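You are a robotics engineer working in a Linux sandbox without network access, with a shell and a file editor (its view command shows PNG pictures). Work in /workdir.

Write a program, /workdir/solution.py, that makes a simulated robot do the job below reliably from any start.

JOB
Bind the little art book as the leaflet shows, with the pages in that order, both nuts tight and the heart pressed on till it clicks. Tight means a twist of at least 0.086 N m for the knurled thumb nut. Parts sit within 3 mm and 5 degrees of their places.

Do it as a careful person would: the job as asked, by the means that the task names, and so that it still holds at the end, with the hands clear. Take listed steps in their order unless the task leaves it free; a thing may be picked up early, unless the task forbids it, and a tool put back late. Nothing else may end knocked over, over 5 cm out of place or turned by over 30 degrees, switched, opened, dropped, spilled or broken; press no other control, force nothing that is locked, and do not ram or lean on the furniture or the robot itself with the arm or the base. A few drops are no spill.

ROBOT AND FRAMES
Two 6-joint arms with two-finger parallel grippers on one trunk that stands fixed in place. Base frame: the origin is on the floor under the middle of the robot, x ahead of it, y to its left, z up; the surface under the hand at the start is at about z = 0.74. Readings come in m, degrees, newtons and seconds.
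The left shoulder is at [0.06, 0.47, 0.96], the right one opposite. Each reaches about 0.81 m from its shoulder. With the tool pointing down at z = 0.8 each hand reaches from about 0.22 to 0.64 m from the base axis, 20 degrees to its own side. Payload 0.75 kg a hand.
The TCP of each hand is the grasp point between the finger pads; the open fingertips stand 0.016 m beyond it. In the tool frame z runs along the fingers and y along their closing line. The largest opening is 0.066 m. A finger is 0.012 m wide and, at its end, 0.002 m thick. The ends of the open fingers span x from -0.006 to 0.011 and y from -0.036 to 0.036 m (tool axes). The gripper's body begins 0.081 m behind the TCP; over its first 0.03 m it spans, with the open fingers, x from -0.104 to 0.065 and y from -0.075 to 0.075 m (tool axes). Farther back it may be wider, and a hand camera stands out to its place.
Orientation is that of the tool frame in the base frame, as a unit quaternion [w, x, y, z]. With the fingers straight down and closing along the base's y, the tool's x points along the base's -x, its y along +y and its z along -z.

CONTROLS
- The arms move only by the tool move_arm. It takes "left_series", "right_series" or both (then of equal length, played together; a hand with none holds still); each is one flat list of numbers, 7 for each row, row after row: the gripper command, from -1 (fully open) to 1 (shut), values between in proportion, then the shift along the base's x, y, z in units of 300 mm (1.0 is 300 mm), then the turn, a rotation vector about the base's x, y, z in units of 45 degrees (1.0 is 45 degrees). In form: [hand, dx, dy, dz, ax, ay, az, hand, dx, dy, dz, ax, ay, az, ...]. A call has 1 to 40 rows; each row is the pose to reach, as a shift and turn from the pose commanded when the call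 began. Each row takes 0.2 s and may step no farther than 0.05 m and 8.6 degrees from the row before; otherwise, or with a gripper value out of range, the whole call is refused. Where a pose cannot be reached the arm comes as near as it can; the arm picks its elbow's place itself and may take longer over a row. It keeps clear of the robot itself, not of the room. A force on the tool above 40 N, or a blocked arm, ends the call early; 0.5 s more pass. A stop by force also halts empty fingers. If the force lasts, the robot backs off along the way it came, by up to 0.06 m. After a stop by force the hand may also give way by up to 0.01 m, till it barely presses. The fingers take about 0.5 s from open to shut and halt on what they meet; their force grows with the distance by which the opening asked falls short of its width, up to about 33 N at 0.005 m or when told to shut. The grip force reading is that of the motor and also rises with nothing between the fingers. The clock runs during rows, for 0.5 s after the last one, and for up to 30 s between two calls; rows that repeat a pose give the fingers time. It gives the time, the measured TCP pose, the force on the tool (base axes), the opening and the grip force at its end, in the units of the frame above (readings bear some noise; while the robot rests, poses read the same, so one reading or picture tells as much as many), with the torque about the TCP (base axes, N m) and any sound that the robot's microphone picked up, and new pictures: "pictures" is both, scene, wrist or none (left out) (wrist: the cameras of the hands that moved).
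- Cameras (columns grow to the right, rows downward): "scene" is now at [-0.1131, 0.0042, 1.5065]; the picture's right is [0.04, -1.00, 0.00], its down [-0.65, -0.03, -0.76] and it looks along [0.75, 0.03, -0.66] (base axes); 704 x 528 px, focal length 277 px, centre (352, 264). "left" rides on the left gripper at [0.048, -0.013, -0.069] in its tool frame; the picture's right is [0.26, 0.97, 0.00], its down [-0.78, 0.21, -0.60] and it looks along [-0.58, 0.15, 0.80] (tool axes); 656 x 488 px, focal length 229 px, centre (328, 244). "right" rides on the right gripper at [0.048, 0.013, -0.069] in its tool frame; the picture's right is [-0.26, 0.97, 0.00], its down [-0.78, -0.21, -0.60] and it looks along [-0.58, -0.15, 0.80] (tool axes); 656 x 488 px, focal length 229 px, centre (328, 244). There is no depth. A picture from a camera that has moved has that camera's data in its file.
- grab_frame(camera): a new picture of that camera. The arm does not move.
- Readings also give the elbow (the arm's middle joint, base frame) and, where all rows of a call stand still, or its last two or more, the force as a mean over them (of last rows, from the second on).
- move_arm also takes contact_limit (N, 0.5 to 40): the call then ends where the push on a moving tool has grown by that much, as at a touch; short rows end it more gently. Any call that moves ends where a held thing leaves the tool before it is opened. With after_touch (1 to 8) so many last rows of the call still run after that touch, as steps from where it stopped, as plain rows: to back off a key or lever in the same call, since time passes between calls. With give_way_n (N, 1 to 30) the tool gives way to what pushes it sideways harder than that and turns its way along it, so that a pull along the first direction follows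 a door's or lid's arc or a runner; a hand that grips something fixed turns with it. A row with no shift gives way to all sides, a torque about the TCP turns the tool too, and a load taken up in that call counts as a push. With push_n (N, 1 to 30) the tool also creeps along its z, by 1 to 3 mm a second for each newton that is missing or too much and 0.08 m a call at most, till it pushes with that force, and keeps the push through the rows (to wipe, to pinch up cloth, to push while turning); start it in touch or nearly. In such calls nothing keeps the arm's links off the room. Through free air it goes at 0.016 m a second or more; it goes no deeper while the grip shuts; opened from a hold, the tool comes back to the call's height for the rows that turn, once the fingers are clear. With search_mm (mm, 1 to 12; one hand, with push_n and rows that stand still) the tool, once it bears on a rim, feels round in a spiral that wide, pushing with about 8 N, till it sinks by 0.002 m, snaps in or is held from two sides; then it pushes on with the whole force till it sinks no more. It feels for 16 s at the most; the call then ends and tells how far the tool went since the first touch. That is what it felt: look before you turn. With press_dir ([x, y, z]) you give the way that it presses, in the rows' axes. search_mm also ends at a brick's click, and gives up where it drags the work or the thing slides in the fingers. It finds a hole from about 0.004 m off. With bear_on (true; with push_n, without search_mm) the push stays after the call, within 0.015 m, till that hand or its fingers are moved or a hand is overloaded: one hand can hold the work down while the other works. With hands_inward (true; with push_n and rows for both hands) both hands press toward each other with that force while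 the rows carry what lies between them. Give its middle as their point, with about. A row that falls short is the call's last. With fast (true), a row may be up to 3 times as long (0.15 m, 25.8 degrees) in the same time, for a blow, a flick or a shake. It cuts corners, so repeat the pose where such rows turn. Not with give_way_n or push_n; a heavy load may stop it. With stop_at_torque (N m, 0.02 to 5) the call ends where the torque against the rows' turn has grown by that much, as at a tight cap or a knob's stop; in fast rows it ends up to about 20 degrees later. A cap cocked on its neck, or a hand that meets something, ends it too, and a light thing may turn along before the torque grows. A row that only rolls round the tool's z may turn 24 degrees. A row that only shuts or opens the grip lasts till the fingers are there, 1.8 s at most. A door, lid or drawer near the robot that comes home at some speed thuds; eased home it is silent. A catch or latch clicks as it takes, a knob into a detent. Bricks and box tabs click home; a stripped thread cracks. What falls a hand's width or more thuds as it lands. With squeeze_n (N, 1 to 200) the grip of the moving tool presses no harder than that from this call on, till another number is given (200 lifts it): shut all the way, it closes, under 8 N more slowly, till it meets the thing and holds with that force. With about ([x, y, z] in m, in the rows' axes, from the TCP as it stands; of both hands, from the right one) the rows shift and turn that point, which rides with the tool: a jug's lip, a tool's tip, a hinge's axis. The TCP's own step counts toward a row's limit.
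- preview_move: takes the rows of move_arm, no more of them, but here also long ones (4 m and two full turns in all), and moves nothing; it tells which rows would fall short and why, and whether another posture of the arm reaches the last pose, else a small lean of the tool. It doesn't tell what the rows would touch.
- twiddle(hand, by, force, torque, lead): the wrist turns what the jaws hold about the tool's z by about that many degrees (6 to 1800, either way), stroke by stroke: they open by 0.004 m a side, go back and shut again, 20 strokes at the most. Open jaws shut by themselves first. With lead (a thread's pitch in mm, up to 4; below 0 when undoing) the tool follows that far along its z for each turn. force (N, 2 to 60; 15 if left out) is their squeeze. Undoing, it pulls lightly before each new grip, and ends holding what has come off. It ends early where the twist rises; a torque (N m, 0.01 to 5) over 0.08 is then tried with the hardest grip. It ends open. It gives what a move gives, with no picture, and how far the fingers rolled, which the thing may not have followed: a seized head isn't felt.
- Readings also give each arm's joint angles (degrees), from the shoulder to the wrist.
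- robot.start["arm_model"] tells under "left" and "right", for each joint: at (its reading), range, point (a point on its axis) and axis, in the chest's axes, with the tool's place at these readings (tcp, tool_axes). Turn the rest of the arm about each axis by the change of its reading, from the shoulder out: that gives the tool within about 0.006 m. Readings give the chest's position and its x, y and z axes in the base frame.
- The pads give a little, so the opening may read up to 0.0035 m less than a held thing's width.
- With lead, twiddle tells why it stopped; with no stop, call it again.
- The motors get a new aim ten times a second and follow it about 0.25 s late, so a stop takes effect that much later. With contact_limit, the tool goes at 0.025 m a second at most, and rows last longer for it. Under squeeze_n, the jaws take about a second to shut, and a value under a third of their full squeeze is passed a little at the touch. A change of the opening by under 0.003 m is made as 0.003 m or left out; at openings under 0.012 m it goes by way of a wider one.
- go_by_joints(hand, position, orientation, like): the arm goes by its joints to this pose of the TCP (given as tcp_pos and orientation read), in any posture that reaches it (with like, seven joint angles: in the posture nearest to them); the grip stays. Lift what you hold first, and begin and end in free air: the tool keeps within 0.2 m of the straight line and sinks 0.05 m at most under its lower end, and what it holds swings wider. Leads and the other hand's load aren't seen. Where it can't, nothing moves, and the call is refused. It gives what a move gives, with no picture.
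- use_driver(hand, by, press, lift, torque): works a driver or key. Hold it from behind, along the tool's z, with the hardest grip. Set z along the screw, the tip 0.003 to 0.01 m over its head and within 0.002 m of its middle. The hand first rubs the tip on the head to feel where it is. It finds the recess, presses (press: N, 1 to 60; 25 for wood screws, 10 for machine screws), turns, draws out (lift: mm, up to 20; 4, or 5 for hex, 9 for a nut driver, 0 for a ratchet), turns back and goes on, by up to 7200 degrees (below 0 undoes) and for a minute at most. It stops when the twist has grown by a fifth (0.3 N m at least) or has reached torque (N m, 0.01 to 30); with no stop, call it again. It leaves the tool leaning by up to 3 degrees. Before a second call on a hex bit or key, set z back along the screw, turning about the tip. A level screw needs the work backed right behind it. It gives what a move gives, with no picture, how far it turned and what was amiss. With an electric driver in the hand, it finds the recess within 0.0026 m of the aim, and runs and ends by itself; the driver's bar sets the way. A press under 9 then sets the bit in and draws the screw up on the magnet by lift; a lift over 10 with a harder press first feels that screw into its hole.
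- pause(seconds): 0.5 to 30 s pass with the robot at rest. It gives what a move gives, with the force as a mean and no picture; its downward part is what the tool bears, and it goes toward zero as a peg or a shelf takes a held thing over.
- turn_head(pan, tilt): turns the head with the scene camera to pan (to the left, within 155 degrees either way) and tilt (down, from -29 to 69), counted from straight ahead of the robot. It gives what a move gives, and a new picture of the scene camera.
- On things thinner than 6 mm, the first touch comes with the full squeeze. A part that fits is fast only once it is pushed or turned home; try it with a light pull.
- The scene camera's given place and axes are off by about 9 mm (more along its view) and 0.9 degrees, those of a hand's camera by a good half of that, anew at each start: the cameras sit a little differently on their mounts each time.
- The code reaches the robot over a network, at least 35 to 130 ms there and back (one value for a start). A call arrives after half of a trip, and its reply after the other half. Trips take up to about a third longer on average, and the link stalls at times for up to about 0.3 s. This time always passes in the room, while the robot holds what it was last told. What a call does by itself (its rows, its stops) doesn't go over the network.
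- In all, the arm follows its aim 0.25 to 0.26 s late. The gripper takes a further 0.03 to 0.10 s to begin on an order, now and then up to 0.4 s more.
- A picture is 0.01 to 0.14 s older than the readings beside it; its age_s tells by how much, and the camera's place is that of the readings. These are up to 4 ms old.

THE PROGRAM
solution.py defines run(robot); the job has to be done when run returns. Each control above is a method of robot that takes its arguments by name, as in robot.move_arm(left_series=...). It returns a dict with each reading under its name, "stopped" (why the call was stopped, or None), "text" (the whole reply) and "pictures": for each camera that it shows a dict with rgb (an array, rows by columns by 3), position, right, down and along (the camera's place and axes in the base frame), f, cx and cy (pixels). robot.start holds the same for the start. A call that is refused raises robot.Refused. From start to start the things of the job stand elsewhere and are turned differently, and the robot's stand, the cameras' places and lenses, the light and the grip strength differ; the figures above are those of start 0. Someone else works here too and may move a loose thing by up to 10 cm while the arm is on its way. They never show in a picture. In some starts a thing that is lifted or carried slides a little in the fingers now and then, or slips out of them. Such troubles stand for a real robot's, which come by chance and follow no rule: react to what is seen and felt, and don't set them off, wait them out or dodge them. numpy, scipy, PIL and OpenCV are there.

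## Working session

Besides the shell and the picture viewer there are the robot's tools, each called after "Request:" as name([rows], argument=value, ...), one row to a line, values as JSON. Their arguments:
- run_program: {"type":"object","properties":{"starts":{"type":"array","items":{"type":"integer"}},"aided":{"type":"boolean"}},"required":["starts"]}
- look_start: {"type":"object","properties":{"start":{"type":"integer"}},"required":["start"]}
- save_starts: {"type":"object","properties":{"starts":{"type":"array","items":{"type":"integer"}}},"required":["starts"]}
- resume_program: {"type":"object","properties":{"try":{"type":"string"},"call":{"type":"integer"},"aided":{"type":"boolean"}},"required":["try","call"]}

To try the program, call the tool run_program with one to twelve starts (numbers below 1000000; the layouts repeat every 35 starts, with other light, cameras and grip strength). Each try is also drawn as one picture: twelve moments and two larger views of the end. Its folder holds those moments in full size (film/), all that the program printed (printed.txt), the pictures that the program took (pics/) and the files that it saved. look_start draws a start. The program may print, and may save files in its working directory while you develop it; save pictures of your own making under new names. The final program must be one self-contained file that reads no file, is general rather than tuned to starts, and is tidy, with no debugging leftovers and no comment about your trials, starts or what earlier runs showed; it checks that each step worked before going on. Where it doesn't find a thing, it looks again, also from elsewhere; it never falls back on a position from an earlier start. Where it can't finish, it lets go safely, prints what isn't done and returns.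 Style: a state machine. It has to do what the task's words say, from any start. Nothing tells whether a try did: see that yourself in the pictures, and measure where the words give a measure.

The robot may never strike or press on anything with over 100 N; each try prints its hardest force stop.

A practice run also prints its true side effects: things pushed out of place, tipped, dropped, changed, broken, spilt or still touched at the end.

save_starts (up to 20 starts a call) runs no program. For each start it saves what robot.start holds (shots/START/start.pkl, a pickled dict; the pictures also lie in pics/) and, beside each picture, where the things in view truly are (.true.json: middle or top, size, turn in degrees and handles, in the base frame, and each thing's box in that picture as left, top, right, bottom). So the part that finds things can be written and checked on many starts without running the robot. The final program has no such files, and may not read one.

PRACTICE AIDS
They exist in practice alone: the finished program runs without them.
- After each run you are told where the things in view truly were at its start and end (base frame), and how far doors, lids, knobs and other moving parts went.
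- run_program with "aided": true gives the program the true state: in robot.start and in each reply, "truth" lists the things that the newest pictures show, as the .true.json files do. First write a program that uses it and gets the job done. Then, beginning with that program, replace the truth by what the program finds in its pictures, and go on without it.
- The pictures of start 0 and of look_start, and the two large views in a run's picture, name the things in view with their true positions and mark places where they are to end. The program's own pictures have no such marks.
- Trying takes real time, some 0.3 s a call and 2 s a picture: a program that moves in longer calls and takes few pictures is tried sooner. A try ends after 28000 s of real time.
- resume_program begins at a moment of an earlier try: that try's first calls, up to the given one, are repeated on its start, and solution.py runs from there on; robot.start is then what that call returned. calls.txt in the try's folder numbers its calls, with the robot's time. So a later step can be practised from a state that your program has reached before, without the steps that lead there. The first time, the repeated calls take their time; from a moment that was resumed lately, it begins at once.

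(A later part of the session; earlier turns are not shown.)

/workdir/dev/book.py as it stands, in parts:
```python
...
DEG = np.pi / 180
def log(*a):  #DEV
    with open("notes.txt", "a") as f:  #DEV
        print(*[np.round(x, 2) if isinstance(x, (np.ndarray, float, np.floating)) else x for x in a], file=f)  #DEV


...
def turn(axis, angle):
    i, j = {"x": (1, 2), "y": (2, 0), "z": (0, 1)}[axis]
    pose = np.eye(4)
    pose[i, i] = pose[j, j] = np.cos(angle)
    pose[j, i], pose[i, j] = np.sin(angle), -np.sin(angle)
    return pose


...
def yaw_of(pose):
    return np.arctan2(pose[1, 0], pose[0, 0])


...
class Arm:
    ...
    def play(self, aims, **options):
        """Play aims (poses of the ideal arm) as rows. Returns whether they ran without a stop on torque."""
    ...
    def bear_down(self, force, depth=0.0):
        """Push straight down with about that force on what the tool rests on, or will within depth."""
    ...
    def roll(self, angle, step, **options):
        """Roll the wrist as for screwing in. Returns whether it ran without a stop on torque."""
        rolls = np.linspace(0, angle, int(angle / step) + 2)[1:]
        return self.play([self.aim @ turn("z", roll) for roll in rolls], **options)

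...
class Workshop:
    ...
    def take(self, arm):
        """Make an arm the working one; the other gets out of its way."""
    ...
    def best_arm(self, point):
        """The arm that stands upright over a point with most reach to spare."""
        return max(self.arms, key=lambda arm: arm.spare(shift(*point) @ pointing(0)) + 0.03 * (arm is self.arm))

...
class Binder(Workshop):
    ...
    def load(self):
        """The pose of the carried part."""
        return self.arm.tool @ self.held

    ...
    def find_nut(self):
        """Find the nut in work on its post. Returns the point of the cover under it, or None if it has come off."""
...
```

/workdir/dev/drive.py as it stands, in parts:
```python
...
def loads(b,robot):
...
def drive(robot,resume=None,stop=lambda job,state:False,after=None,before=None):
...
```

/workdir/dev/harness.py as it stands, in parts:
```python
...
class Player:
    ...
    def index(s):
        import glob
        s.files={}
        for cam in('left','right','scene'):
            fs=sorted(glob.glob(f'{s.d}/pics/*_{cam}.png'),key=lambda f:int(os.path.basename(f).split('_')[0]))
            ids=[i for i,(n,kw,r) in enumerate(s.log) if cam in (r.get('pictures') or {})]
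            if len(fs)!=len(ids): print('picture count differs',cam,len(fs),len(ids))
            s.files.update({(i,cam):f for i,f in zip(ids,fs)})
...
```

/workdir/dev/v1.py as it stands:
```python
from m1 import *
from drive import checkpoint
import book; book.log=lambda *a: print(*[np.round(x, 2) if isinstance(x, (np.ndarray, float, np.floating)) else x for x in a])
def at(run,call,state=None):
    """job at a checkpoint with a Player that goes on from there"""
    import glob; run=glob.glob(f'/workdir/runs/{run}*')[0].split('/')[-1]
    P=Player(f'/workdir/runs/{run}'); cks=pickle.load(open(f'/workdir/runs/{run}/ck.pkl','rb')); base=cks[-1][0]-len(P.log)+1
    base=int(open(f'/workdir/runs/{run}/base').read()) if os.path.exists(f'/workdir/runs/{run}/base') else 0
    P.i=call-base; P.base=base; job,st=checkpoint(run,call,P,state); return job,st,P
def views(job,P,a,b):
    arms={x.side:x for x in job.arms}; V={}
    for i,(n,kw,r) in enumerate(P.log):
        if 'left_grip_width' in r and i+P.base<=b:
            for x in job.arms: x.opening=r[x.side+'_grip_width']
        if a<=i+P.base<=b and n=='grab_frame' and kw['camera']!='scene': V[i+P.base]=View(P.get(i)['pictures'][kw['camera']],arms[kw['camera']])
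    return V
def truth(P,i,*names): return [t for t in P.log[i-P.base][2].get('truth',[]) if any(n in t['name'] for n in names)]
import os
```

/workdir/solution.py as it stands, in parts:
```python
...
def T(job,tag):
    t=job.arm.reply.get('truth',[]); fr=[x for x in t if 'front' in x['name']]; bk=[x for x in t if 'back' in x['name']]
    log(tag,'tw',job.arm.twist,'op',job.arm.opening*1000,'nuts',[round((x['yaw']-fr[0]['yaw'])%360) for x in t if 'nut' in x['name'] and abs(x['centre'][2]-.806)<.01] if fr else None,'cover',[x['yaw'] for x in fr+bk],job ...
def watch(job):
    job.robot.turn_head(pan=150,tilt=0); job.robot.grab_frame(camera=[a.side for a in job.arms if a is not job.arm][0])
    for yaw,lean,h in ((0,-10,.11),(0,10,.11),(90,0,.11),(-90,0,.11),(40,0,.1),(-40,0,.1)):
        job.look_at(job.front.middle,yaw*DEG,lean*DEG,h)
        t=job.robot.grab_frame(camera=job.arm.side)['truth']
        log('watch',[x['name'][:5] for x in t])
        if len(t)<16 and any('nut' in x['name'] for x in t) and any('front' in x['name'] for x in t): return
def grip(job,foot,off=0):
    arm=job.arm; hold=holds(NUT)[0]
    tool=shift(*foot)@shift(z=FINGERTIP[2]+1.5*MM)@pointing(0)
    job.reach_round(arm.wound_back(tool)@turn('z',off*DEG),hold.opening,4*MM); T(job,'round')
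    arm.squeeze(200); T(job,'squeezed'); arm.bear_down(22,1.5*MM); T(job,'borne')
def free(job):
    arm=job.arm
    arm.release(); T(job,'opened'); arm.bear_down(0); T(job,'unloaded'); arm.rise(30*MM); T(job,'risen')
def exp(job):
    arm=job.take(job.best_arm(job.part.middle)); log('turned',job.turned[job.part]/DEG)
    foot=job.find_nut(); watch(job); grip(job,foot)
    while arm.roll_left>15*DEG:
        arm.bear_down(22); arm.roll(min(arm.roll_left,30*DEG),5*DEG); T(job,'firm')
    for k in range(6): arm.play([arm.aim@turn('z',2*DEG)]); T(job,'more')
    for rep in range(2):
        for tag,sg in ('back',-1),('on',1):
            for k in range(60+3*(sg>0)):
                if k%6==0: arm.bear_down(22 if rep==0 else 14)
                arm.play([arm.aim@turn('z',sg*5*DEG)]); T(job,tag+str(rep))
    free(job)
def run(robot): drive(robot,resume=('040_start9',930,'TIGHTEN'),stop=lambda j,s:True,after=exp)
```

```bash
cd /workdir; python3 - <<'E'
import re,numpy as np
rows={}
for l in open('runs/042_start9/notes.txt'):
    m=re.match(r'(\w+) tw (\S+) op (\S+) nuts \[(\d+)\] cover \[(\S+),',l)
    if m: rows.setdefault(m[1],[]).append((float(m[2]),float(m[3]),int(m[4]),float(m[5]),float(l.split()[-1])))
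for k,v in rows.items():
    v=np.array(v); print(k,len(v))
    for i in range(0,len(v),6): print('  ',v[i:i+6,2].astype(int),v[i:i+6,0],'mean %.3f'%v[i:i+6,0].mean(),v[i:i+6,1].min(),v[i:i+6,3][-1])
E
```

```text
round 1
   [0] [0.03] mean 0.030 33.8 -94.0
squeezed 1
   [0] [-0.01] mean -0.010 19.7 -94.0
borne 1
   [0] [0.] mean 0.000 19.7 -94.0
firm 11
   [331 302 273 244 215 186] [0.11 0.12 0.11 0.13 0.1  0.15] mean 0.120 19.5 -95.0
   [157 128  99  70  61] [0.14 0.14 0.14 0.15 0.3 ] mean 0.174 19.5 -100.0
more 6
   [61 61 61 61 61 61] [0.35 0.33 0.26 0.32 0.26 0.27] mean 0.298 20.2 -104.0
back0 60
   [65 70 75 80 85 90] [-0.16 -0.17 -0.2  -0.13 -0.15 -0.19] mean -0.167 20.2 -104.0
   [ 95 100 104 109 114 119] [-0.15 -0.15 -0.15 -0.12 -0.11 -0.11] mean -0.132 20.2 -103.0
   [124 129 132 138 142 147] [-0.16 -0.14 -0.15 -0.14 -0.21 -0.23] mean -0.172 20.2 -102.0
   [152 156 161 166 171 176] [-0.2  -0.12 -0.15 -0.1  -0.11 -0.1 ] mean -0.130 20.2 -101.0
   [181 186 191 196 201 206] [-0.08 -0.17 -0.15 -0.17 -0.13 -0.11] mean -0.135 20.2 -101.0
   [211 216 219 224 229 234] [-0.12 -0.18 -0.25 -0.26 -0.13 -0.25] mean -0.198 20.2 -100.0
   [238 243 248 253 256 260] [-0.22 -0.26 -0.28 -0.26 -0.28 -0.28] mean -0.263 19.9 -99.0
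   [264 269 275 278 283 288] [-0.27 -0.28 -0.25 -0.3  -0.26 -0.28] mean -0.273 19.9 -98.0
   [293 296 301 306 311 317] [-0.25 -0.29 -0.25 -0.27 -0.29 -0.21] mean -0.260 20.2 -97.0
   [320 325 330 335 339 344] [-0.25 -0.24 -0.25 -0.24 -0.21 -0.25] mean -0.240 20.2 -95.0
on0 63
   [341 336 331 326 321 316] [0.19 0.18 0.27 0.25 0.26 0.24] mean 0.232 20.2 -96.0
   [312 307 302 298 293 288] [0.22 0.23 0.21 0.2  0.24 0.24] mean 0.223 20.2 -97.0
   [284 280 275 270 265 260] [0.23 0.22 0.21 0.21 0.24 0.19] mean 0.217 20.2 -98.0
   [256 252 248 242 237 232] [0.19 0.2  0.2  0.2  0.21 0.17] mean 0.195 20.2 -99.0
   [228 223 218 213 209 204] [0.16 0.16 0.14 0.09 0.13 0.11] mean 0.132 20.2 -100.0
   [200 195 190 185 180 175] [0.11 0.1  0.13 0.09 0.05 0.15] mean 0.105 20.2 -100.0
   [171 166 161 156 151 147] [0.07 0.04 0.11 0.11 0.23 0.25] mean 0.135 20.2 -100.0
   [144 143 141 134 127 124] [0.3  0.34 0.34 0.28 0.28 0.28] mean 0.303 20.2 -115.0
   [123 123 123 123 122 117] [0.28 0.23 0.28 0.31 0.32 0.3 ] mean 0.287 19.9 -141.0
   [115 114 112 112 110 109] [0.28 0.32 0.26 0.24 0.31 0.27] mean 0.280 19.3 -166.0
   [108 108 108] [0.27 0.32 0.27] mean 0.287 19.3 -177.0
back1 36
   [110 113 117 120 121 123] [-0.17 -0.22 -0.28 -0.27 -0.18 -0.26] mean -0.230 18.3 -171.0
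   [125 127 130 135 135 135] [-0.21 -0.16 -0.22 -0.21 -0.28 -0.23] mean -0.218 16.6 -165.0
   [136 135 135 135 135 136] [-0.23 -0.26 -0.24 -0.28 -0.28 -0.22] mean -0.252 16.6 -135.0
   [135 135 136 136 136 136] [-0.31 -0.32 -0.35 -0.37 -0.33 -0.38] mean -0.343 16.6 -104.0
   [135 136 135 136 136 136] [-0.36 -0.43 -0.39 -0.39 -0.43 -0.44] mean -0.407 16.6 -73.0
   [136 137 136 136 136 133] [-0.37 -0.36 -0.37 -0.42 -0.33 -0.05] mean -0.317 14.5 -46.0
```

```bash
cd /workdir; grep "^firm\|^more\|^back0\|^on0" runs/042_start9/notes.txt | awk 'NR<=17 || NR%3==0' | sed 's/nuts //; s/cover //' | cut -c1-125
```

```text
firm tw 0.11 op 19.7 [331] [-94.0, -94.0] [331.72  99.35 816.04] [ 1.6 -1.3 17.1] J6 128.65
firm tw 0.12 op 19.7 [302] [-94.0, -94.0] [332.28  99.45 816.01] [ 0.6 -1.9 17.1] J6 99.24
firm tw 0.11 op 19.7 [273] [-94.0, -94.0] [332.51  99.14 815.85] [ 1.5 -1.8 17.6] J6 69.74
firm tw 0.13 op 19.5 [244] [-94.0, -94.0] [332.3   98.52 815.54] [ 1.1 -1.3 18.8] J6 40.62
firm tw 0.1 op 19.5 [215] [-94.0, -95.0] [332.04  98.05 815.52] [ 1.5 -2.3 18.8] J6 11.61
firm tw 0.15 op 19.5 [186] [-95.0, -95.0] [331.14  97.84 815.48] [ 1.1 -3.6 18.3] J6 -17.65
firm tw 0.14 op 19.7 [157] [-95.0, -95.0] [330.7   97.68 815.37] [ 0.4 -1.7 20.5] J6 -46.81
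firm tw 0.14 op 19.7 [128] [-95.0, -95.0] [329.73  98.09 815.37] [-0.7  0.  18.1] J6 -75.73
firm tw 0.14 op 19.7 [99] [-95.0, -95.0] [329.43  99.11 815.36] [ 0.9 -1.7 18.8] J6 -104.96
firm tw 0.15 op 19.5 [70] [-95.0, -96.0] [329.43  99.92 815.17] [-0.1 -0.7 18. ] J6 -133.86
firm tw 0.3 op 20.2 [61] [-100.0, -100.0] [329.8  100.33 814.97] [ 0.1 -2.  18.5] J6 -156.43
more tw 0.35 op 20.2 [61] [-101.0, -101.0] [329.61 100.33 814.97] [ 0.5 -1.6 18.4] J6 -158.69
more tw 0.33 op 20.2 [61] [-102.0, -102.0] [329.7  100.33 814.97] [ 0.3 -1.2 18.2] J6 -160.66
more tw 0.26 op 20.2 [61] [-103.0, -103.0] [329.51 100.55 814.97] [ 1.2 -2.2 15.4] J6 -162.77
more tw 0.32 op 20.2 [61] [-103.0, -103.0] [329.7  100.34 814.97] [ 1.6 -1.1 19.1] J6 -164.77
more tw 0.26 op 20.2 [61] [-104.0, -104.0] [329.7  100.23 814.97] [ 0.6 -1.8 17.9] J6 -166.8
more tw 0.27 op 20.2 [61] [-104.0, -104.0] [329.69 100.14 814.97] [ 0.2 -1.3 17.2] J6 -168.88
back0 tw -0.16 op 20.2 [65] [-104.0, -104.0] [329.69 100.34 814.96] [ 1.5 -0.8 19.1] J6 -164.38
back0 tw -0.13 op 20.2 [80] [-104.0, -104.0] [329.62 100.74 814.98] [ 1.1 -0.2 19.6] J6 -149.27
back0 tw -0.15 op 20.2 [95] [-104.0, -104.0] [329.52 101.04 815.  ] [ 1.5 -1.6 19. ] J6 -134.45
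back0 tw -0.12 op 20.2 [109] [-103.0, -103.0] [329.35 101.63 814.91] [ 0.1 -0.9 20.5] J6 -119.23
back0 tw -0.16 op 20.2 [124] [-103.0, -103.0] [329.24 101.91 815.02] [ 2.1 -2.8 19.3] J6 -104.68
back0 tw -0.14 op 20.2 [138] [-102.0, -103.0] [328.86 102.42 814.95] [ 0.9 -0.8 17.4] J6 -89.38
back0 tw -0.2 op 20.2 [152] [-102.0, -102.0] [328.69 102.52 814.97] [ 1.  -0.3 17.6] J6 -75.38
back0 tw -0.1 op 20.2 [166] [-101.0, -102.0] [328.4  103.22 815.16] [ 1.6 -2.5 18. ] J6 -59.98
back0 tw -0.08 op 20.2 [181] [-101.0, -102.0] [328.21 103.31 815.08] [ 0.7 -1.9 19.2] J6 -45.06
back0 tw -0.17 op 20.2 [196] [-101.0, -101.0] [327.92 103.22 814.99] [-0.5 -0.6 19.8] J6 -30.15
back0 tw -0.12 op 20.2 [211] [-101.0, -101.0] [327.54 103.31 815.08] [ 0.8 -2.1 20.4] J6 -15.14
back0 tw -0.26 op 20.2 [224] [-100.0, -101.0] [326.96 103.4  815.02] [ 1.  -1.9 21.1] J6 -0.1
back0 tw -0.22 op 20.2 [238] [-100.0, -100.0] [326.54 103.42 814.99] [ 1.1 -2.5 20.5] J6 13.94
back0 tw -0.26 op 19.9 [253] [-100.0, -100.0] [325.95 103.21 815.38] [ 1.  -1.8 19.7] J6 29.0
back0 tw -0.27 op 19.9 [264] [-99.0, -99.0] [325.65 103.21 815.39] [ 1.  -0.9 18.8] J6 43.32
back0 tw -0.3 op 20.2 [278] [-98.0, -98.0] [325.34 103.02 815.2 ] [ 0.5 -0.3 18.8] J6 58.22
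back0 tw -0.25 op 20.2 [293] [-98.0, -98.0] [325.14 102.9  815.19] [ 1.7 -2.1 19.8] J6 72.77
back0 tw -0.27 op 20.2 [306] [-97.0, -97.0] [324.96 103.   815.3 ] [ 0.5 -1.  18.5] J6 87.44
back0 tw -0.25 op 20.2 [320] [-96.0, -96.0] [324.96 102.99 815.31] [ 1.4 -1.4 19. ] J6 102.12
back0 tw -0.24 op 20.2 [335] [-96.0, -96.0] [324.86 103.1  815.31] [-0.5 -0.5 18. ] J6 117.16
on0 tw 0.19 op 20.2 [341] [-96.0, -95.0] [324.82 103.31 815.28] [ 1.7 -1.9 19.5] J6 123.4
on0 tw 0.25 op 20.2 [326] [-96.0, -96.0] [324.35 103.51 815.38] [ 0.  -1.1 20.1] J6 108.35
on0 tw 0.22 op 20.2 [312] [-96.0, -96.0] [324.1  103.83 815.36] [ 2.  -2.3 19.8] J6 93.87
on0 tw 0.2 op 20.2 [298] [-97.0, -97.0] [324.02 104.24 815.47] [ 0.2  0.  18.6] J6 79.33
on0 tw 0.23 op 20.2 [284] [-97.0, -97.0] [324.08 104.64 815.36] [ 1.  -1.9 19.7] J6 65.26
on0 tw 0.21 op 20.2 [270] [-98.0, -98.0] [324.11 105.03 815.37] [ 1.4 -2.3 18.7] J6 50.36
on0 tw 0.19 op 20.2 [256] [-98.0, -98.0] [323.97 105.53 815.04] [ 3.  -1.4 20.9] J6 35.63
on0 tw 0.2 op 20.2 [242] [-99.0, -99.0] [324.28 105.92 815.17] [ 0.7 -0.9 20.1] J6 21.11
on0 tw 0.16 op 20.2 [228] [-99.0, -99.0] [324.47 106.34 815.15] [ 0.6 -1.5 18.7] J6 6.87
on0 tw 0.09 op 20.2 [213] [-99.0, -99.0] [325.04 106.63 815.15] [ 0.9 -0.7 18.5] J6 -8.28
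on0 tw 0.11 op 20.2 [200] [-100.0, -100.0] [325.15 106.93 815.16] [ 2.3 -2.6 18.7] J6 -22.37
on0 tw 0.09 op 20.2 [185] [-100.0, -100.0] [325.26 107.23 815.26] [ 0.3 -2.  18.5] J6 -36.97
on0 tw 0.07 op 20.2 [171] [-100.0, -100.0] [325.43 107.44 815.15] [ 1.9 -2.3 18.7] J6 -51.61
on0 tw 0.11 op 20.2 [156] [-100.0, -100.0] [325.61 107.43 815.13] [ 2.9 -3.1 17.7] J6 -66.86
on0 tw 0.3 op 20.4 [144] [-101.0, -101.0] [325.38 107.53 815.  ] [ 0.9 -2.5 18.7] J6 -79.87
on0 tw 0.28 op 20.4 [134] [-110.0, -111.0] [324.35 109.17 814.86] [-0.9  0.1 19.9] J6 -94.69
on0 tw 0.28 op 20.2 [123] [-119.0, -120.0] [324.   109.92 814.43] [ 0.5 -1.1 20.2] J6 -109.65
on0 tw 0.31 op 20.2 [123] [-134.0, -134.0] [322.82 112.26 814.36] [-1.1  0.8 22.1] J6 -124.5
on0 tw 0.28 op 19.5 [115] [-145.0, -145.0] [322.71 113.57 814.27] [ 1.1 -1.6 21.5] J6 -139.04
on0 tw 0.24 op 19.5 [112] [-158.0, -158.0] [322.58 115.61 814.51] [-0.1  1.5 21.5] J6 -153.57
on0 tw 0.27 op 19.3 [108] [-170.0, -170.0] [322.8  117.01 814.26] [ 0.9 -0.2 18.6] J6 -167.5
```

```bash
cd /workdir; python3 - <<'E'
s=open('solution.py').read()
a=s.index('def exp(job)'); 
s=s[:a].replace("def grip(job,foot,off=0)","def grip(job,foot,off=0,F=14)").replace("+1.5*MM)@pointing","+5.5*MM)@pointing").replace("arm.bear_down(22,1.5*MM)","arm.bear_down(F)")+'''def exp(job):
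    arm=job.take(job.best_arm(job.part.middle)); log('turned',job.turned[job.part]/DEG)
    foot=job.find_nut(); watch(job); grip(job,foot)
    k=0
    while arm.roll_left>-8*DEG:
        if k%3==0: arm.bear_down(14)
        k+=1; arm.play([arm.aim@turn('z',5*DEG)]); T(job,'on0')
    free(job)
    for F in 10,14,18:
        foot=job.find_nut(); watch(job); grip(job,foot,100,F)
        for k in range(8): arm.play([arm.aim@turn('z',3*DEG)]); T(job,'more%d'%F)
        free(job)
    foot=job.find_nut(); watch(job); grip(job,foot,310)
    for k in range(60):
        if k%3==0: arm.bear_down(14)
        arm.play([arm.aim@turn('z',-(5 if k>6 else 2)*DEG)]); T(job,'back')
    free(job)
def run(robot): drive(robot,resume=('040_start9',930,'TIGHTEN'),stop=lambda j,s:True,after=exp)
'''
open('solution.py','w').write(s)
E
cat > dev/u5.py <<'E'
import re,numpy as np,sys,glob
np.set_printoptions(linewidth=200,suppress=True)
rows=[]
for l in open(glob.glob(f'/workdir/runs/{sys.argv[1]}*/notes.txt')[0]):
    m=re.match(r'(\w+) tw (\S+) op (\S+) nuts \[([\d, ]*)\] cover \[([^,\]]+).*?\] \[(.*?)\] \[(.*?)\]',l)
    if m:
        if not rows or rows[-1][0]!=m[1]: rows.append((m[1],[]))
        rows[-1][1].append((float(m[2]),float(m[3]),m[4],float(m[5]),np.array(m[6].split(),float),np.array(m[7].split(),float)))
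n=int(sys.argv[2]) if len(sys.argv)>2 else 6
for k,v in rows:
    if k in('round','squeezed','unloaded','opened'): continue
    for i in range(0,len(v),n):
        w=v[i:i+n]; print(k,'|'.join(x[2] for x in w),' '.join('%.2f'%x[0] for x in w).replace('0.','.'),'mean %.3f'%np.mean([x[0] for x in w]),'op',w[-1][1],'cov',w[-1][3],w[-1][4],'Fz %.1f'%np.mean([x[5][2] for x in w]))
E
```

```text
(no output)
```

Request:
resume_program(try="040_start9", call=930, aided=true)

```text
start 9: the program ran to its end; ended at 1661 s after 261 calls; force stops 0; side effects: bind front is still touched; picture: runs/043_start9/film.png
truly, at the start (base frame, m): back cover middle [0.443, 0.082, 0.777], turned -146.0 degrees; painted page middle [0.434, 0.213, 0.756], turned -90.0 degrees; spacer strip middle [0.278, -0.276, 0.755], turned -92.0 degrees; painted page middle [0.339, 0.362, 0.756], turned -94.0 degrees; spacer strip middle [0.324, -0.278, 0.755], turned -92.0 degrees; painted page middle [0.421, -0.136, 0.756], turned -90.0 degrees; spacer strip middle [0.37, -0.28, 0.755], turned -92.0 degrees; painted page middle [0.539, 0.355, 0.756], turned -94.0 degrees; spacer strip middle [0.415, -0.281, 0.755], turned -92.0 degrees; painted page middle [0.321, -0.133, 0.756], turned -90.0 degrees; spacer strip middle [0.461, -0.283, 0.755], turned -92.0 degrees; painted page middle [0.334, 0.217, 0.756], turned -94.0 degrees; spacer strip middle [0.507, -0.285, 0.755], turned -92.0 degrees; painted page middle [0.439, 0.358, 0.756], turned -90.0 degrees; spacer strip middle [0.553, -0.286, 0.755], turned -92.0 degrees; front cover middle [0.521, -0.14, 0.757], turned -92.0 degrees
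truly, at the end (base frame, m): back cover middle [0.286, 0.078, 0.777], turned -115.0 degrees; front cover middle [0.287, 0.078, 0.801], turned -116.0 degrees; knurled thumb nut middle [0.606, 0.046, 0.746], turned 65.0 degrees; knurled thumb nut middle [0.32, 0.102, 0.806], turned 39.0 degrees; resin heart middle [0.585, 0.215, 0.751], turned 2.0 degrees; binding board middle [0.427, 0.039, 0.746], turned -92.0 degrees

    ~~~~~~~~^^^^^^^^^^^^^^^^^^^^^^^^^^^^^^^^^^^^^^^^^^^^
  File "/workdir/dev/book.py", line 287, in play
    raise Setback("a move was cut short: " + stopped)
book.Setback: a move was cut short: stopped in row 1 (left hand): the held thing left the tool; the commanded pose is now the measured one
```

```bash
cd /workdir; python3 dev/u5.py 043; tail -3 runs/043*/notes.txt
```

```text
borne 0 -.03 mean -0.030 op 19.7 cov -94.0 [331.55  98.87 823.18] Fz 11.9
on0 356|351|346|342|337|332 .09 .04 .12 .12 .09 .12 mean 0.097 op 19.7 cov -94.0 [331.9   99.24 823.03] Fz 11.4
on0 328|323|318|314|309|304 .09 .06 .08 .10 .12 .10 mean 0.092 op 19.7 cov -94.0 [332.05  99.36 822.81] Fz 10.7
on0 300|295|290|287|282|277 .13 .11 .15 .12 .08 .15 mean 0.123 op 19.7 cov -95.0 [332.06  99.56 822.72] Fz 11.5
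on0 273|268|264|260|255|250 .14 .16 .14 .14 .17 .18 mean 0.155 op 19.7 cov -95.0 [331.79  99.76 822.54] Fz 10.8
on0 247|242|237|234|230|225 .16 .14 .18 .14 .16 .20 mean 0.163 op 19.7 cov -96.0 [331.19 100.16 822.14] Fz 9.8
on0 222|218|213|211|207|206 .17 .18 .18 .15 .15 .16 mean 0.165 op 19.9 cov -99.0 [330.16 100.91 821.13] Fz 9.5
on0 204|202|201|201|201|200 .19 .20 .16 .13 .12 .13 mean 0.155 op 19.9 cov -101.0 [329.17 102.62 819.15] Fz 8.7
on0 200|200|200|199|195|192 .11 .17 .14 .17 .25 .21 mean 0.175 op 19.7 cov -103.0 [329.18 103.44 817.42] Fz 8.2
on0 189|185|184|185|184|184 .17 .21 .21 .18 .15 .19 mean 0.185 op 19.7 cov -104.0 [330.77 104.61 816.42] Fz 9.0
on0 183|183|183|180|175|170 .11 .16 .10 .07 .11 .08 mean 0.105 op 18.5 cov -105.0 [333.18 104.25 815.5 ] Fz 8.8
on0 166|161|156|152|147|142 .08 .08 .08 .12 .11 .10 mean 0.095 op 18.5 cov -105.0 [332.07 102.52 815.56] Fz 10.2
on0 138|133|128|124 .08 .11 .12 .14 mean 0.113 op 18.5 cov -105.0 [330.67 101.53 815.54] Fz 9.8
risen 125 -.01 mean -0.010 op 32.5 cov -105.0 [333.87 103.58 845.72] Fz -2.5
borne 125 .03 mean 0.030 op 19.7 cov -105.0 [323.24 104.27 822.54] Fz 7.4
more10 124|124|124|123|123|122 .15 .15 .15 .18 .16 .25 mean 0.173 op 19.7 cov -107.0 [322.53 104.6  821.84] Fz 5.8
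more10 122|121 .24 .15 mean 0.195 op 19.7 cov -110.0 [322.03 105.11 821.65] Fz 7.2
risen 121 .01 mean 0.010 op 33.6 cov -110.0 [321.49 107.62 847.6 ] Fz -2.4
borne 122 .00 mean 0.000 op 19.9 cov -110.0 [322.39 105.11 822.52] Fz 13.9
more14 122|121|121|122|122|121 .15 .18 .18 .14 .14 .16 mean 0.158 op 19.7 cov -111.0 [321.67 105.84 821.32] Fz 8.1
more14 120|120 .21 .23 mean 0.220 op 19.7 cov -112.0 [321.09 106.06 821.03] Fz 7.8
risen 121 -.02 mean -0.020 op 33.8 cov -112.0 [320.25 109.2  845.5 ] Fz -1.8
borne 121 -.06 mean -0.060 op 19.9 cov -112.0 [321.94 105.9  822.06] Fz 15.3
more18 121|121|120|120|120|121 .08 .10 .14 .13 .15 .17 mean 0.128 op 19.7 cov -113.0 [321.1  106.34 819.76] Fz 10.5
more18 120|119 .15 .16 mean 0.155 op 19.7 cov -113.0 [320.61 106.94 819.27] Fz 9.3
risen 120 -.03 mean -0.030 op 33.6 cov -113.0 [319.57 109.49 844.71] Fz -2.3
borne 120 .01 mean 0.010 op 19.7 cov -113.0 [322.67 106.83 822.43] Fz 13.4
back 120|121|121|121|122|122 -.15 -.06 -.14 -.10 -.11 -.16 mean -0.120 op 19.7 cov -113.0 [321.88 107.45 821.56] Fz 8.9
back 123|124|125|127|128|130 -.14 -.19 -.17 -.12 -.19 -.18 mean -0.165 op 19.9 cov -113.0 [321.74 108.24 819.55] Fz 9.6
back 131|132|132|133|133|133 -.23 -.22 -.13 -.23 -.19 -.04 mean -0.173 op 18.3 cov -113.0 [325.8  111.88 816.86] Fz 10.6
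back 132|132 -.12 -.07 mean -0.095 op 16.6 cov -112.0 [326.77 114.39 815.76] Fz 10.3
    raise Setback("a move was cut short: " + stopped)
book.Setback: a move was cut short: stopped in row 1 (left hand): the held thing left the tool; the commanded pose is now the measured one
```

```bash
cd /workdir; python3 - <<'E'
s=open('solution.py').read()
a=s.index('def exp(job)'); 
s=s[:a].replace("F=14","F=22").replace("+5.5*MM)@pointing","+1.5*MM)@pointing").replace("arm.bear_down(F)","arm.bear_down(F,1.5*MM)")+'''def exp(job):
    arm=job.take(job.best_arm(job.part.middle)); log('turned',job.turned[job.part]/DEG)
    foot=job.find_nut(); watch(job); grip(job,foot)
    for k in range(9):
        arm.bear_down(22); arm.roll(30*DEG,5*DEG); T(job,'firm')
    free(job)
    foot=job.find_nut(); watch(job); grip(job,foot,30,26)
    arm.roll(25*DEG,5*DEG); T(job,'firm')
    for rep in range(4):
        arm.bear_down(26)
        for k in range(14+8*(rep==0)): arm.play([arm.aim@turn('z',1*DEG)]); T(job,'on%d'%rep)
        for k in range(12): arm.play([arm.aim@turn('z',-.7*DEG)]); T(job,'back%d'%rep)
    free(job)
def run(robot): drive(robot,resume=('040_start9',930,'TIGHTEN'),stop=lambda j,s:True,after=exp)
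'''
open('solution.py','w').write(s)
E
```

```text
(no output)
```

Request:
resume_program(try="040_start9", call=930, aided=true)

```text
start 9: the program ran to its end; ended at 1569 s after 184 calls; force stops 0; side effects: none; picture: runs/044_start9/film.png
truly, at the start (base frame, m): back cover middle [0.443, 0.082, 0.777], turned -146.0 degrees; painted page middle [0.434, 0.213, 0.756], turned -90.0 degrees; spacer strip middle [0.278, -0.276, 0.755], turned -92.0 degrees; painted page middle [0.339, 0.362, 0.756], turned -94.0 degrees; spacer strip middle [0.324, -0.278, 0.755], turned -92.0 degrees; painted page middle [0.421, -0.136, 0.756], turned -90.0 degrees; spacer strip middle [0.37, -0.28, 0.755], turned -92.0 degrees; painted page middle [0.539, 0.355, 0.756], turned -94.0 degrees; spacer strip middle [0.415, -0.281, 0.755], turned -92.0 degrees; painted page middle [0.321, -0.133, 0.756], turned -90.0 degrees; spacer strip middle [0.461, -0.283, 0.755], turned -92.0 degrees; painted page middle [0.334, 0.217, 0.756], turned -94.0 degrees; spacer strip middle [0.507, -0.285, 0.755], turned -92.0 degrees; painted page middle [0.439, 0.358, 0.756], turned -90.0 degrees; spacer strip middle [0.553, -0.286, 0.755], turned -92.0 degrees; front cover middle [0.521, -0.14, 0.757], turned -92.0 degrees
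truly, at the end (base frame, m): back cover middle [0.292, 0.078, 0.777], turned -112.0 degrees; front cover middle [0.292, 0.078, 0.801], turned -112.0 degrees; knurled thumb nut middle [0.606, 0.046, 0.746], turned 65.0 degrees; knurled thumb nut middle [0.324, 0.104, 0.806], turned -46.0 degrees; resin heart middle [0.585, 0.215, 0.751], turned 2.0 degrees; binding board middle [0.427, 0.039, 0.746], turned -92.0 degrees
```

```bash
cd /workdir; python3 dev/u5.py 044 24 | sed 's/ op .*cov/ cov/'; grep "^back1\|^on1" runs/044*/notes.txt | awk '{printf "%s ",$NF}'; tail -2 runs/044*/notes.txt
```

```text
borne 1 -.03 mean -0.030 cov -94.0 [330.35 100.26 816.05] Fz 17.2
firm 331|302|273|244|216|186|157|127|99 .12 .12 .09 .13 .15 .20 .15 .18 .21 mean 0.150 cov -96.0 [327.66  99.43 815.2 ] Fz 18.8
risen 101 -.03 mean -0.030 cov -96.0 [328.38  98.79 844.55] Fz -2.0
borne 101 -.07 mean -0.070 cov -95.0 [329.12 101.39 816.15] Fz 17.4
firm 77 .05 mean 0.050 cov -95.0 [328.91 101.6  815.65] Fz 19.2
on0 76|76|75|74|73|73|72|71|69|69|67|66|66|65|65|64|63|62|62|61|62|61 .09 .14 .12 .14 .14 .18 .10 .08 .15 .14 .13 .14 .17 .11 .10 .16 .13 .16 .29 .32 .36 .43 mean 0.172 cov -98.0 [328.01 102.63 815.01] Fz 22.2
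back0 62|62|62|62|63|63|63|64|64|64|65|66 .07 -.05 -.21 -.31 -.24 -.31 -.27 -.24 -.25 -.29 -.29 -.31 mean -0.225 cov -96.0 [327.31 103.03 815.16] Fz 22.6
on1 65|64|64|63|63|62|61|62|61|62|62|61|61|61 .11 .22 .20 .19 .21 .17 .31 .44 .44 .41 .40 .43 .40 .44 mean 0.312 cov -102.0 [326.82 103.36 815.  ] Fz 23.0
back1 61|61|61|61|62|62|63|63|64|64|64|65 .15 -.06 -.15 -.25 -.18 -.28 -.31 -.28 -.30 -.30 -.30 -.33 mean -0.216 cov -100.0 [326.46 103.94 814.94] Fz 24.2
on2 65|64|63|63|62|61|61|61|62|62|62|61|61|61 .18 .20 .20 .24 .30 .26 .45 .43 .44 .46 .42 .43 .51 .44 mean 0.354 cov -108.0 [325.68 104.05 814.88] Fz 23.2
back2 61|61|61|61|61|61|62|63|63|63|64|65 .17 -.06 -.14 -.22 -.30 -.27 -.30 -.31 -.31 -.31 -.29 -.32 mean -0.222 cov -106.0 [325.22 104.33 815.12] Fz 24.3
on3 64|64|64|63|61|61|61|61|61|61|62|61|61|61 .19 .19 .22 .27 .18 .29 .49 .37 .45 .40 .30 .42 .39 .49 mean 0.332 cov -114.0 [324.2  104.64 814.91] Fz 22.9
back3 61|61|61|61|61|62|62|62|63|63|64|65 .17 .03 -.17 -.14 -.22 -.25 -.30 -.28 -.28 -.29 -.29 -.26 mean -0.190 cov -112.0 [323.84 105.   815.15] Fz 25.1
risen 66 -.03 mean -0.030 cov -112.0 [322.13 104.12 845.05] Fz -2.2
88.13 87.15 85.84 84.82 84.34 83.43 82.23 81.64 80.61 79.62 78.75 77.66 76.65 75.67 75.46 75.56 75.67 75.94 77.4 77.72 78.57 78.91 79.72 80.46 81.22 81.71 unloaded tw 0.06 op 33.8 nuts [66] cover [-112.0, -112.0] [323.94 103.48 816.17] [ 1.1 -1.8  3.7] J6 68.61
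risen tw -0.03 op 33.8 nuts [66] cover [-112.0, -112.0] [322.13 104.12 845.05] [-0.2  0.3 -2.2] J6 68.54
```

```bash
cd /workdir/dev; cat > u6.py <<'E'
# per TIGHTEN state: odometer and the true relative yaw of both nuts wherever truth lists them
from v1 import *
import glob,sys
for d in sorted(glob.glob(f'/workdir/runs/{sys.argv[1]}*')):
    P=Player(d); cks=pickle.load(open(d+'/ck.pkl','rb')); base=int(open(d+'/base').read()); print(d[-12:])
    from drive import loads
    for k,(n,s,b) in enumerate(cks[:-1]):
        if s not in('TIGHTEN','PRESS','CHECK'): continue
        job,_=loads(b,P); seq={0:[],1:[]}
        if s=='TIGHTEN' and job.turned[job.part]<int(sys.argv[2])*DEG: continue
        for i in range(n,cks[k+1][0]+1):
            t=P.log[i-base][2].get('truth',[]); fr=[x for x in t if 'front' in x['name']]
            for x in t:
                if 'nut' in x['name'] and fr and x['centre'][2]>.8:
                    side=int((turn('z',-fr[0]['yaw']*DEG)[:2,:2]@(np.array(x['centre'][:2])-fr[0]['centre'][:2]))[0]>0); v=round((x['yaw']-fr[0]['yaw'])%360)
                    if not seq[side] or abs(seq[side][-1]-v)>1: seq[side].append(v)
        if seq[0] or seq[1]: print('  ',n,s[:2],[round(v/DEG) for v in job.turned.values()],seq[0],seq[1],'cov',round(yaw_of(job.front.pose)/DEG))
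E
python3 u6.py 040 1800 | cut -c1-170
```

```text
s/040_start0
   1690 TI [0, 1892] [237, 284] [] cov -92
   1711 TI [0, 2207] [284] [] cov -93
   1760 TI [0, 2522] [350, 307, 309, 312] [] cov -94
   1790 TI [0, 2582] [312, 294] [] cov -97
   1990 TI [1893, 2642] [297] [265, 139] cov -104
   2010 TI [2021, 2642] [297, 299] [139, 96, 52, 8, 324, 280, 278] cov -104
   2045 TI [2336, 2642] [300] [277] cov -105
   2094 TI [2411, 2642] [302] [277] cov -124
   2145 TI [2486, 2642] [304] [278] cov -125
   2197 PR [2561, 2642] [306] [280] cov -129
   2219 CH [2561, 2642] [306] [281] cov -129
/040_start10
   956 TI [0, 1894] [56, 101] [] cov -87
   977 TI [0, 2209] [101, 56, 12, 328, 285, 271, 256, 242, 228, 214, 200, 189] [] cov -87
   1025 TI [0, 2524] [190] [] cov -87
   1055 TI [0, 2584] [189] [] cov -89
   1085 TI [0, 2644] [189, 193] [] cov -90
   1599 TI [2456, 2704] [202] [4] cov -102
   1651 TI [2516, 2704] [206] [5] cov -103
   1703 PR [2576, 2704] [206] [5] cov -105
   1719 CH [2576, 2704] [206] [5] cov -105
/040_start11
   1022 TI [0, 1893] [286, 332] [] cov -89
   1043 TI [0, 2209] [332, 294, 251, 207, 163, 149, 134, 120, 106, 92, 77, 68] [] cov -89
   1091 TI [0, 2524] [68] [] cov -90
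   1305 TI [1893, 2584] [71] [156, 351] cov -94
   1332 TI [2058, 2584] [71] [352, 311, 266, 223, 178, 146] cov -94
   1367 TI [2373, 2584] [71] [147] cov -94
   1395 TI [2373, 2584] [71] [147] cov -153
   1444 TI [2433, 2584] [] [147] cov -154
   1498 TI [2508, 2584] [] [146, 148] cov -156
   1527 TI [2568, 2584] [] [148, 146] cov -156
   1653 PR [2628, 2584] [] [148] cov -164
   1673 CH [2628, 2584] [] [147] cov -164
/040_start15
   1063 TI [1890, 0] [202, 248] [] cov -92
   1083 TI [2205, 0] [248, 250, 207, 163, 119, 75, 61, 47, 33, 19, 6, 353, 339, 327, 313] [] cov -92
   1131 TI [2520, 0] [315, 304, 289, 275, 261, 272, 277] [] cov -92
   1161 TI [2580, 0] [277, 267, 252, 238, 224, 229, 232] [] cov -93
   1190 TI [2640, 0] [232, 223, 209, 195, 181, 185] [] cov -93
   1220 TI [2700, 0] [186, 180, 166, 152, 138, 143, 146] [] cov -93
   1250 TI [2760, 0] [146, 136, 122, 108, 95, 101] [] cov -92
   1280 TI [2820, 0] [102, 95, 82, 69, 55, 62, 64] [] cov -91
   1309 TI [2880, 0] [64, 55, 48, 53, 56] [] cov -90
   1504 TI [2940, 1892] [58] [265, 205] cov -96
   1523 TI [2940, 1952] [57] [205, 162, 118, 74, 30, 345, 301, 281] cov -97
   1559 TI [2940, 2267] [58] [282] cov -97
   1605 TI [2940, 2312] [59] [283] cov -104
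   1650 TI [2940, 2357] [59] [310] cov -104
   1701 TI [2940, 2447] [61] [311] cov -104
   1754 TI [2940, 2522] [66] [313] cov -104
   1783 TI [2940, 2582] [] [282] cov -104
/040_start16
   860 TI [1893, 0] [250, 296] [] cov -84
   880 TI [2209, 0] [296, 256, 211, 167, 123, 109, 94, 80, 65, 51, 36, 22, 19] [] cov -85
   928 TI [2524, 0] [19] [] cov -85
   1110 TI [2584, 1893] [20] [245, 105] cov -99
   1131 TI [2584, 2035] [21] [105] cov -100
   1188 TI [2584, 2350] [24] [273, 271, 274, 272] cov -129
   1235 TI [2584, 2425] [22] [271] cov -129
   1284 TI [2584, 2485] [23] [276] cov -132
   1333 TI [2584, 2545] [23] [271] cov -133
   1362 TI [2584, 2605] [27] [272] cov -134
   1444 PR [2584, 2665] [28] [272] cov -137
   1465 CH [2584, 2665] [28] [271] cov -137
/040_start17
   935 TI [1895, 0] [218, 263] [] cov -87
   955 TI [2210, 0] [263, 219, 174, 130, 88, 73, 59, 46, 31, 17, 3, 348, 334, 320, 323] [] cov -87
   1003 TI [2525, 0] [324, 320, 322] [] cov -88
   1213 TI [2585, 1892] [324] [237, 96] cov -90
   1233 TI [2585, 2037] [324] [96, 53, 10, 325, 281, 264, 309] cov -90
   1288 TI [2585, 2307] [326] [309, 266, 264, 311] cov -92
   1335 TI [2585, 2412] [320] [304, 289, 275, 265] cov -94
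   1391 TI [2585, 2517] [321] [270, 265] cov -94
   1446 PR [2585, 2577] [322] [266] cov -98
   1462 CH [2585, 2577] [322] [266] cov -97
/040_start19
   948 TI [1897, 0] [228, 273] [] cov -83
   968 TI [2211, 0] [273, 236, 193, 152, 108, 94, 79, 65, 51, 37, 22, 8, 354, 343] [] cov -84
   1016 TI [2526, 0] [344, 342, 344, 346, 348] [] cov -85
   1373 TI [2586, 1893] [352] [20, 229] cov -90
   1393 TI [2586, 2045] [352, 357] [229] cov -91
   1429 TI [2586, 2360] [357] [9] cov -92
   1477 TI [2586, 2435] [356] [8] cov -112
   1529 TI [2586, 2510] [357] [8] cov -114
   1606 PR [2586, 2570] [357] [9] cov -118
   1622 CH [2586, 2570] [357] [9] cov -118
s/040_start3
s/040_start7
   990 TI [0, 1899] [168, 215] [] cov -68
   1011 TI [0, 2215] [215, 171, 127, 83, 39, 25, 11, 357, 342, 329, 314, 300, 294] [] cov -69
   1059 TI [0, 2530] [294, 296] [] cov -69
   1285 TI [1896, 2590] [300] [299, 137] cov -76
   1306 TI [2059, 2590] [301] [138] cov -76
   1342 TI [2374, 2590] [303] [242] cov -77
   1387 TI [2434, 2590] [306] [247, 242, 250] cov -92
   1439 TI [2509, 2590] [307] [251, 241] cov -93
   1495 PR [2569, 2590] [308] [244] cov -95
   1532 CH [2569, 2590] [308] [244] cov -95
s/040_start9
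   909 TI [1889, 0] [316, 1] [] cov -93
   930 TI [2205, 0] [0, 317, 272, 228, 184, 170, 156, 142, 128, 114, 101, 87, 73, 60] [] cov -93
   978 TI [2520, 0] [61, 65] [] cov -94
   1199 TI [2580, 1893] [67] [310, 138] cov -96
   1219 TI [2580, 2065] [68, 66, 70] [138, 279, 281] cov -96
   1254 TI [2580, 2380] [71] [281] cov -96
```

```bash
cd /workdir/dev; cat > /tmp/a.py <<'E'
from v1 import *
for run in '040_start9','040_start17','040_start15':
    P=Player('/workdir/runs/'+run); last=None
    cks=pickle.load(open(f'/workdir/runs/{run}/ck.pkl','rb')); n0=[n for n,s,b in cks if s=='SCREW']
    print(run,n0)
    for i in range(n0[0]-20,len(P.log),1):
        t=P.log[i][2].get('truth',[])
        v=[(x['name'][:5],x['tilt'],x['foot_top_z']) for x in t if 'front' in x['name'] or 'back' in x['name'] and 0 or 'nut' in x['name'] and x['centre'][2]>.8]
        if len(v)>=1 and v!=last and (i%7==0): print(i,v); last=v
    print([(x['name'][:5],x['tilt'],x['foot_top_z']) for x in P.log[-1][2]['truth']])
E
PYTHONPATH=$PYTHONPATH:. python3 /tmp/a.py | cut -c1-600 | sed 's/0\.//g' | head -90
```

```text
040_start9 [771, 1065]
756 [('front', 0, [796, 805])]
805 [('front', 1, [796, 805])]
812 [('front', 0, [796, 805])]
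847 [('front', 0, [797, 805])]
910 [('front', 0, [797, 805]), ('knurl', 0, [801, 813])]
931 [('front', 1, [796, 806])]
938 [('front', 1, [796, 806]), ('knurl', 0, [8, 812])]
945 [('front', 2, [796, 806]), ('knurl', 0, [8, 812])]
952 [('front', 1, [795, 806]), ('knurl', 0, [8, 812])]
959 [('front', 2, [795, 806]), ('knurl', 0, [8, 812])]
966 [('front', 2, [795, 807]), ('knurl', 0, [8, 812])]
973 [('front', 2, [794, 807]), ('knurl', 0, [799, 812])]
980 [('front', 2, [795, 807])]
987 [('front', 2, [795, 807]), ('knurl', 0, [8, 812])]
1001 [('front', 2, [795, 806]), ('knurl', 0, [799, 812])]
1008 [('front', 2, [795, 807]), ('knurl', 0, [8, 812])]
1043 [('front', 2, [795, 807])]
1099 [('front', 2, [795, 807]), ('knurl', 0, [805, 817]), ('knurl', 0, [8, 812])]
1113 [('front', 2, [795, 807]), ('knurl', 0, [804, 816]), ('knurl', 0, [8, 812])]
1134 [('front', 2, [795, 807]), ('knurl', 0, [803, 815]), ('knurl', 0, [8, 812])]
1176 [('front', 2, [795, 807]), ('knurl', 0, [802, 814]), ('knurl', 0, [8, 812])]
1197 [('front', 2, [795, 807]), ('knurl', 0, [801, 813]), ('knurl', 0, [8, 812])]
1239 [('front', 2, [795, 806])]
1246 [('front', 2, [795, 805])]
1253 [('front', 2, [795, 806]), ('knurl', 0, [8, 812]), ('knurl', 0, [8, 812])]
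1274 [('front', 1, [795, 805])]
1288 [('front', 2, [795, 806]), ('knurl', 0, [8, 812]), ('knurl', 0, [8, 812])]
1295 [('front', 2, [795, 806]), ('knurl', 0, [8, 812])]
1302 [('front', 2, [795, 806])]
1323 [('front', 2, [795, 805])]
1330 [('front', 1, [795, 805])]
1337 [('front', 3, [795, 806])]
1379 [('front', 1, [795, 805])]
1393 [('front', 2, [795, 806])]
1414 [('front', 3, [795, 806])]
[('back ', 0, [746, 807]), ('paint', 0, [752, 758]), ('space', 0, [754, 758]), ('paint', 0, [758, 765]), ('space', 0, [761, 765]), ('paint', 0, [765, 772]), ('space', 3, [791, 797]), ('paint', 1, [771, 778]), ('space', 2, [785, 79]), ('paint', 1, [777, 785]), ('space', 1, [773, 778]), ('paint', 2, [783, 792]), ('space', 0, [767, 771]), ('paint', 2, [789, 798]), ('space', 2, [779, 784]), ('front', 3, [795, 806])]
040_start17 [805, 1082]
791 [('front', 1, [796, 805])]
819 [('front', 0, [796, 805])]
875 [('front', 0, [797, 805])]
945 [('front', 0, [797, 805]), ('knurl', 0, [801, 813])]
952 [('front', 2, [796, 806]), ('knurl', 0, [8, 812])]
959 [('front', 1, [796, 806]), ('knurl', 0, [8, 812])]
980 [('front', 1, [795, 806]), ('knurl', 0, [8, 812])]
987 [('front', 2, [795, 806]), ('knurl', 0, [8, 812])]
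994 [('front', 2, [794, 807]), ('knurl', 0, [8, 812])]
1001 [('front', 2, [795, 807]), ('knurl', 0, [8, 812])]
1022 [('front', 2, [795, 806]), ('knurl', 0, [8, 812])]
1029 [('front', 2, [795, 806]), ('knurl', 0, [799, 811])]
1036 [('front', 2, [795, 807]), ('knurl', 0, [8, 812])]
1057 [('front', 2, [795, 807])]
1085 [('front', 2, [795, 807]), ('knurl', 1, [827, 839])]
1092 [('front', 2, [795, 807]), ('knurl', 1, [816, 828])]
1099 [('front', 2, [795, 807]), ('knurl', 1, [807, 819])]
1106 [('front', 2, [795, 807]), ('knurl', 1, [808, 82])]
1113 [('front', 2, [795, 807]), ('knurl', 0, [805, 817])]
1120 [('front', 2, [795, 807]), ('knurl', 0, [805, 817]), ('knurl', 0, [8, 812])]
1134 [('front', 2, [795, 807]), ('knurl', 0, [804, 816]), ('knurl', 0, [8, 812])]
1155 [('front', 2, [795, 807]), ('knurl', 0, [803, 815]), ('knurl', 0, [8, 812])]
1169 [('front', 2, [795, 807]), ('knurl', 0, [802, 814]), ('knurl', 0, [8, 812])]
1176 [('front', 2, [795, 807]), ('knurl', 0, [803, 815]), ('knurl', 0, [8, 812])]
1190 [('front', 2, [795, 807]), ('knurl', 0, [802, 814]), ('knurl', 0, [8, 812])]
1211 [('front', 2, [795, 807]), ('knurl', 0, [801, 813]), ('knurl', 0, [8, 812])]
1253 [('front', 1, [795, 806]), ('knurl', 0, [801, 813])]
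1260 [('front', 2, [795, 805]), ('knurl', 0, [8, 812])]
1267 [('front', 2, [795, 806]), ('knurl', 0, [8, 813])]
1274 [('front', 2, [795, 806]), ('knurl', 0, [8, 813]), ('knurl', 0, [8, 812])]
1281 [('front', 2, [795, 806])]
1288 [('front', 2, [795, 806]), ('knurl', 0, [8, 813]), ('knurl', 0, [8, 812])]
1309 [('front', 1, [795, 805]), ('knurl', 0, [8, 812])]
1316 [('front', 2, [795, 806]), ('knurl', 0, [8, 813])]
1323 [('front', 2, [795, 806]), ('knurl', 0, [8, 813]), ('knurl', 0, [8, 812])]
1351 [('front', 2, [795, 806]), ('knurl', 0, [8, 812]), ('knurl', 1, [8, 812])]
1358 [('front', 1, [795, 805]), ('knurl', 0, [8, 812])]
1372 [('front', 2, [795, 806]), ('knurl', 0, [8, 813])]
1379 [('front', 2, [795, 806]), ('knurl', 0, [8, 813]), ('knurl', 0, [8, 812])]
1407 [('front', 2, [795, 806]), ('knurl', 0, [8, 812])]
1414 [('front', 1, [795, 805]), ('knurl', 0, [8, 812])]
1421 [('front', 2, [795, 806])]
1428 [('front', 2, [795, 806]), ('knurl', 0, [8, 813])]
1435 [('front', 2, [795, 806]), ('knurl', 0, [8, 813]), ('knurl', 0, [8, 812])]
[('front', 2, [795, 806]), ('knurl', 0, [8, 813]), ('knurl', 0, [8, 812]), ('resin', 2, [8, 812]), ('bindi', 0, [74, 753])]
040_start15 [930, 1361]
910 [('front', 0, [796, 805])]
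959 [('front', 1, [796, 805])]
966 [('front', 0, [796, 805])]
1001 [('front', 0, [797, 805])]
1071 [('front', 0, [797, 805]), ('knurl', 0, [801, 813])]
1085 [('front', 1, [796, 806])]
```

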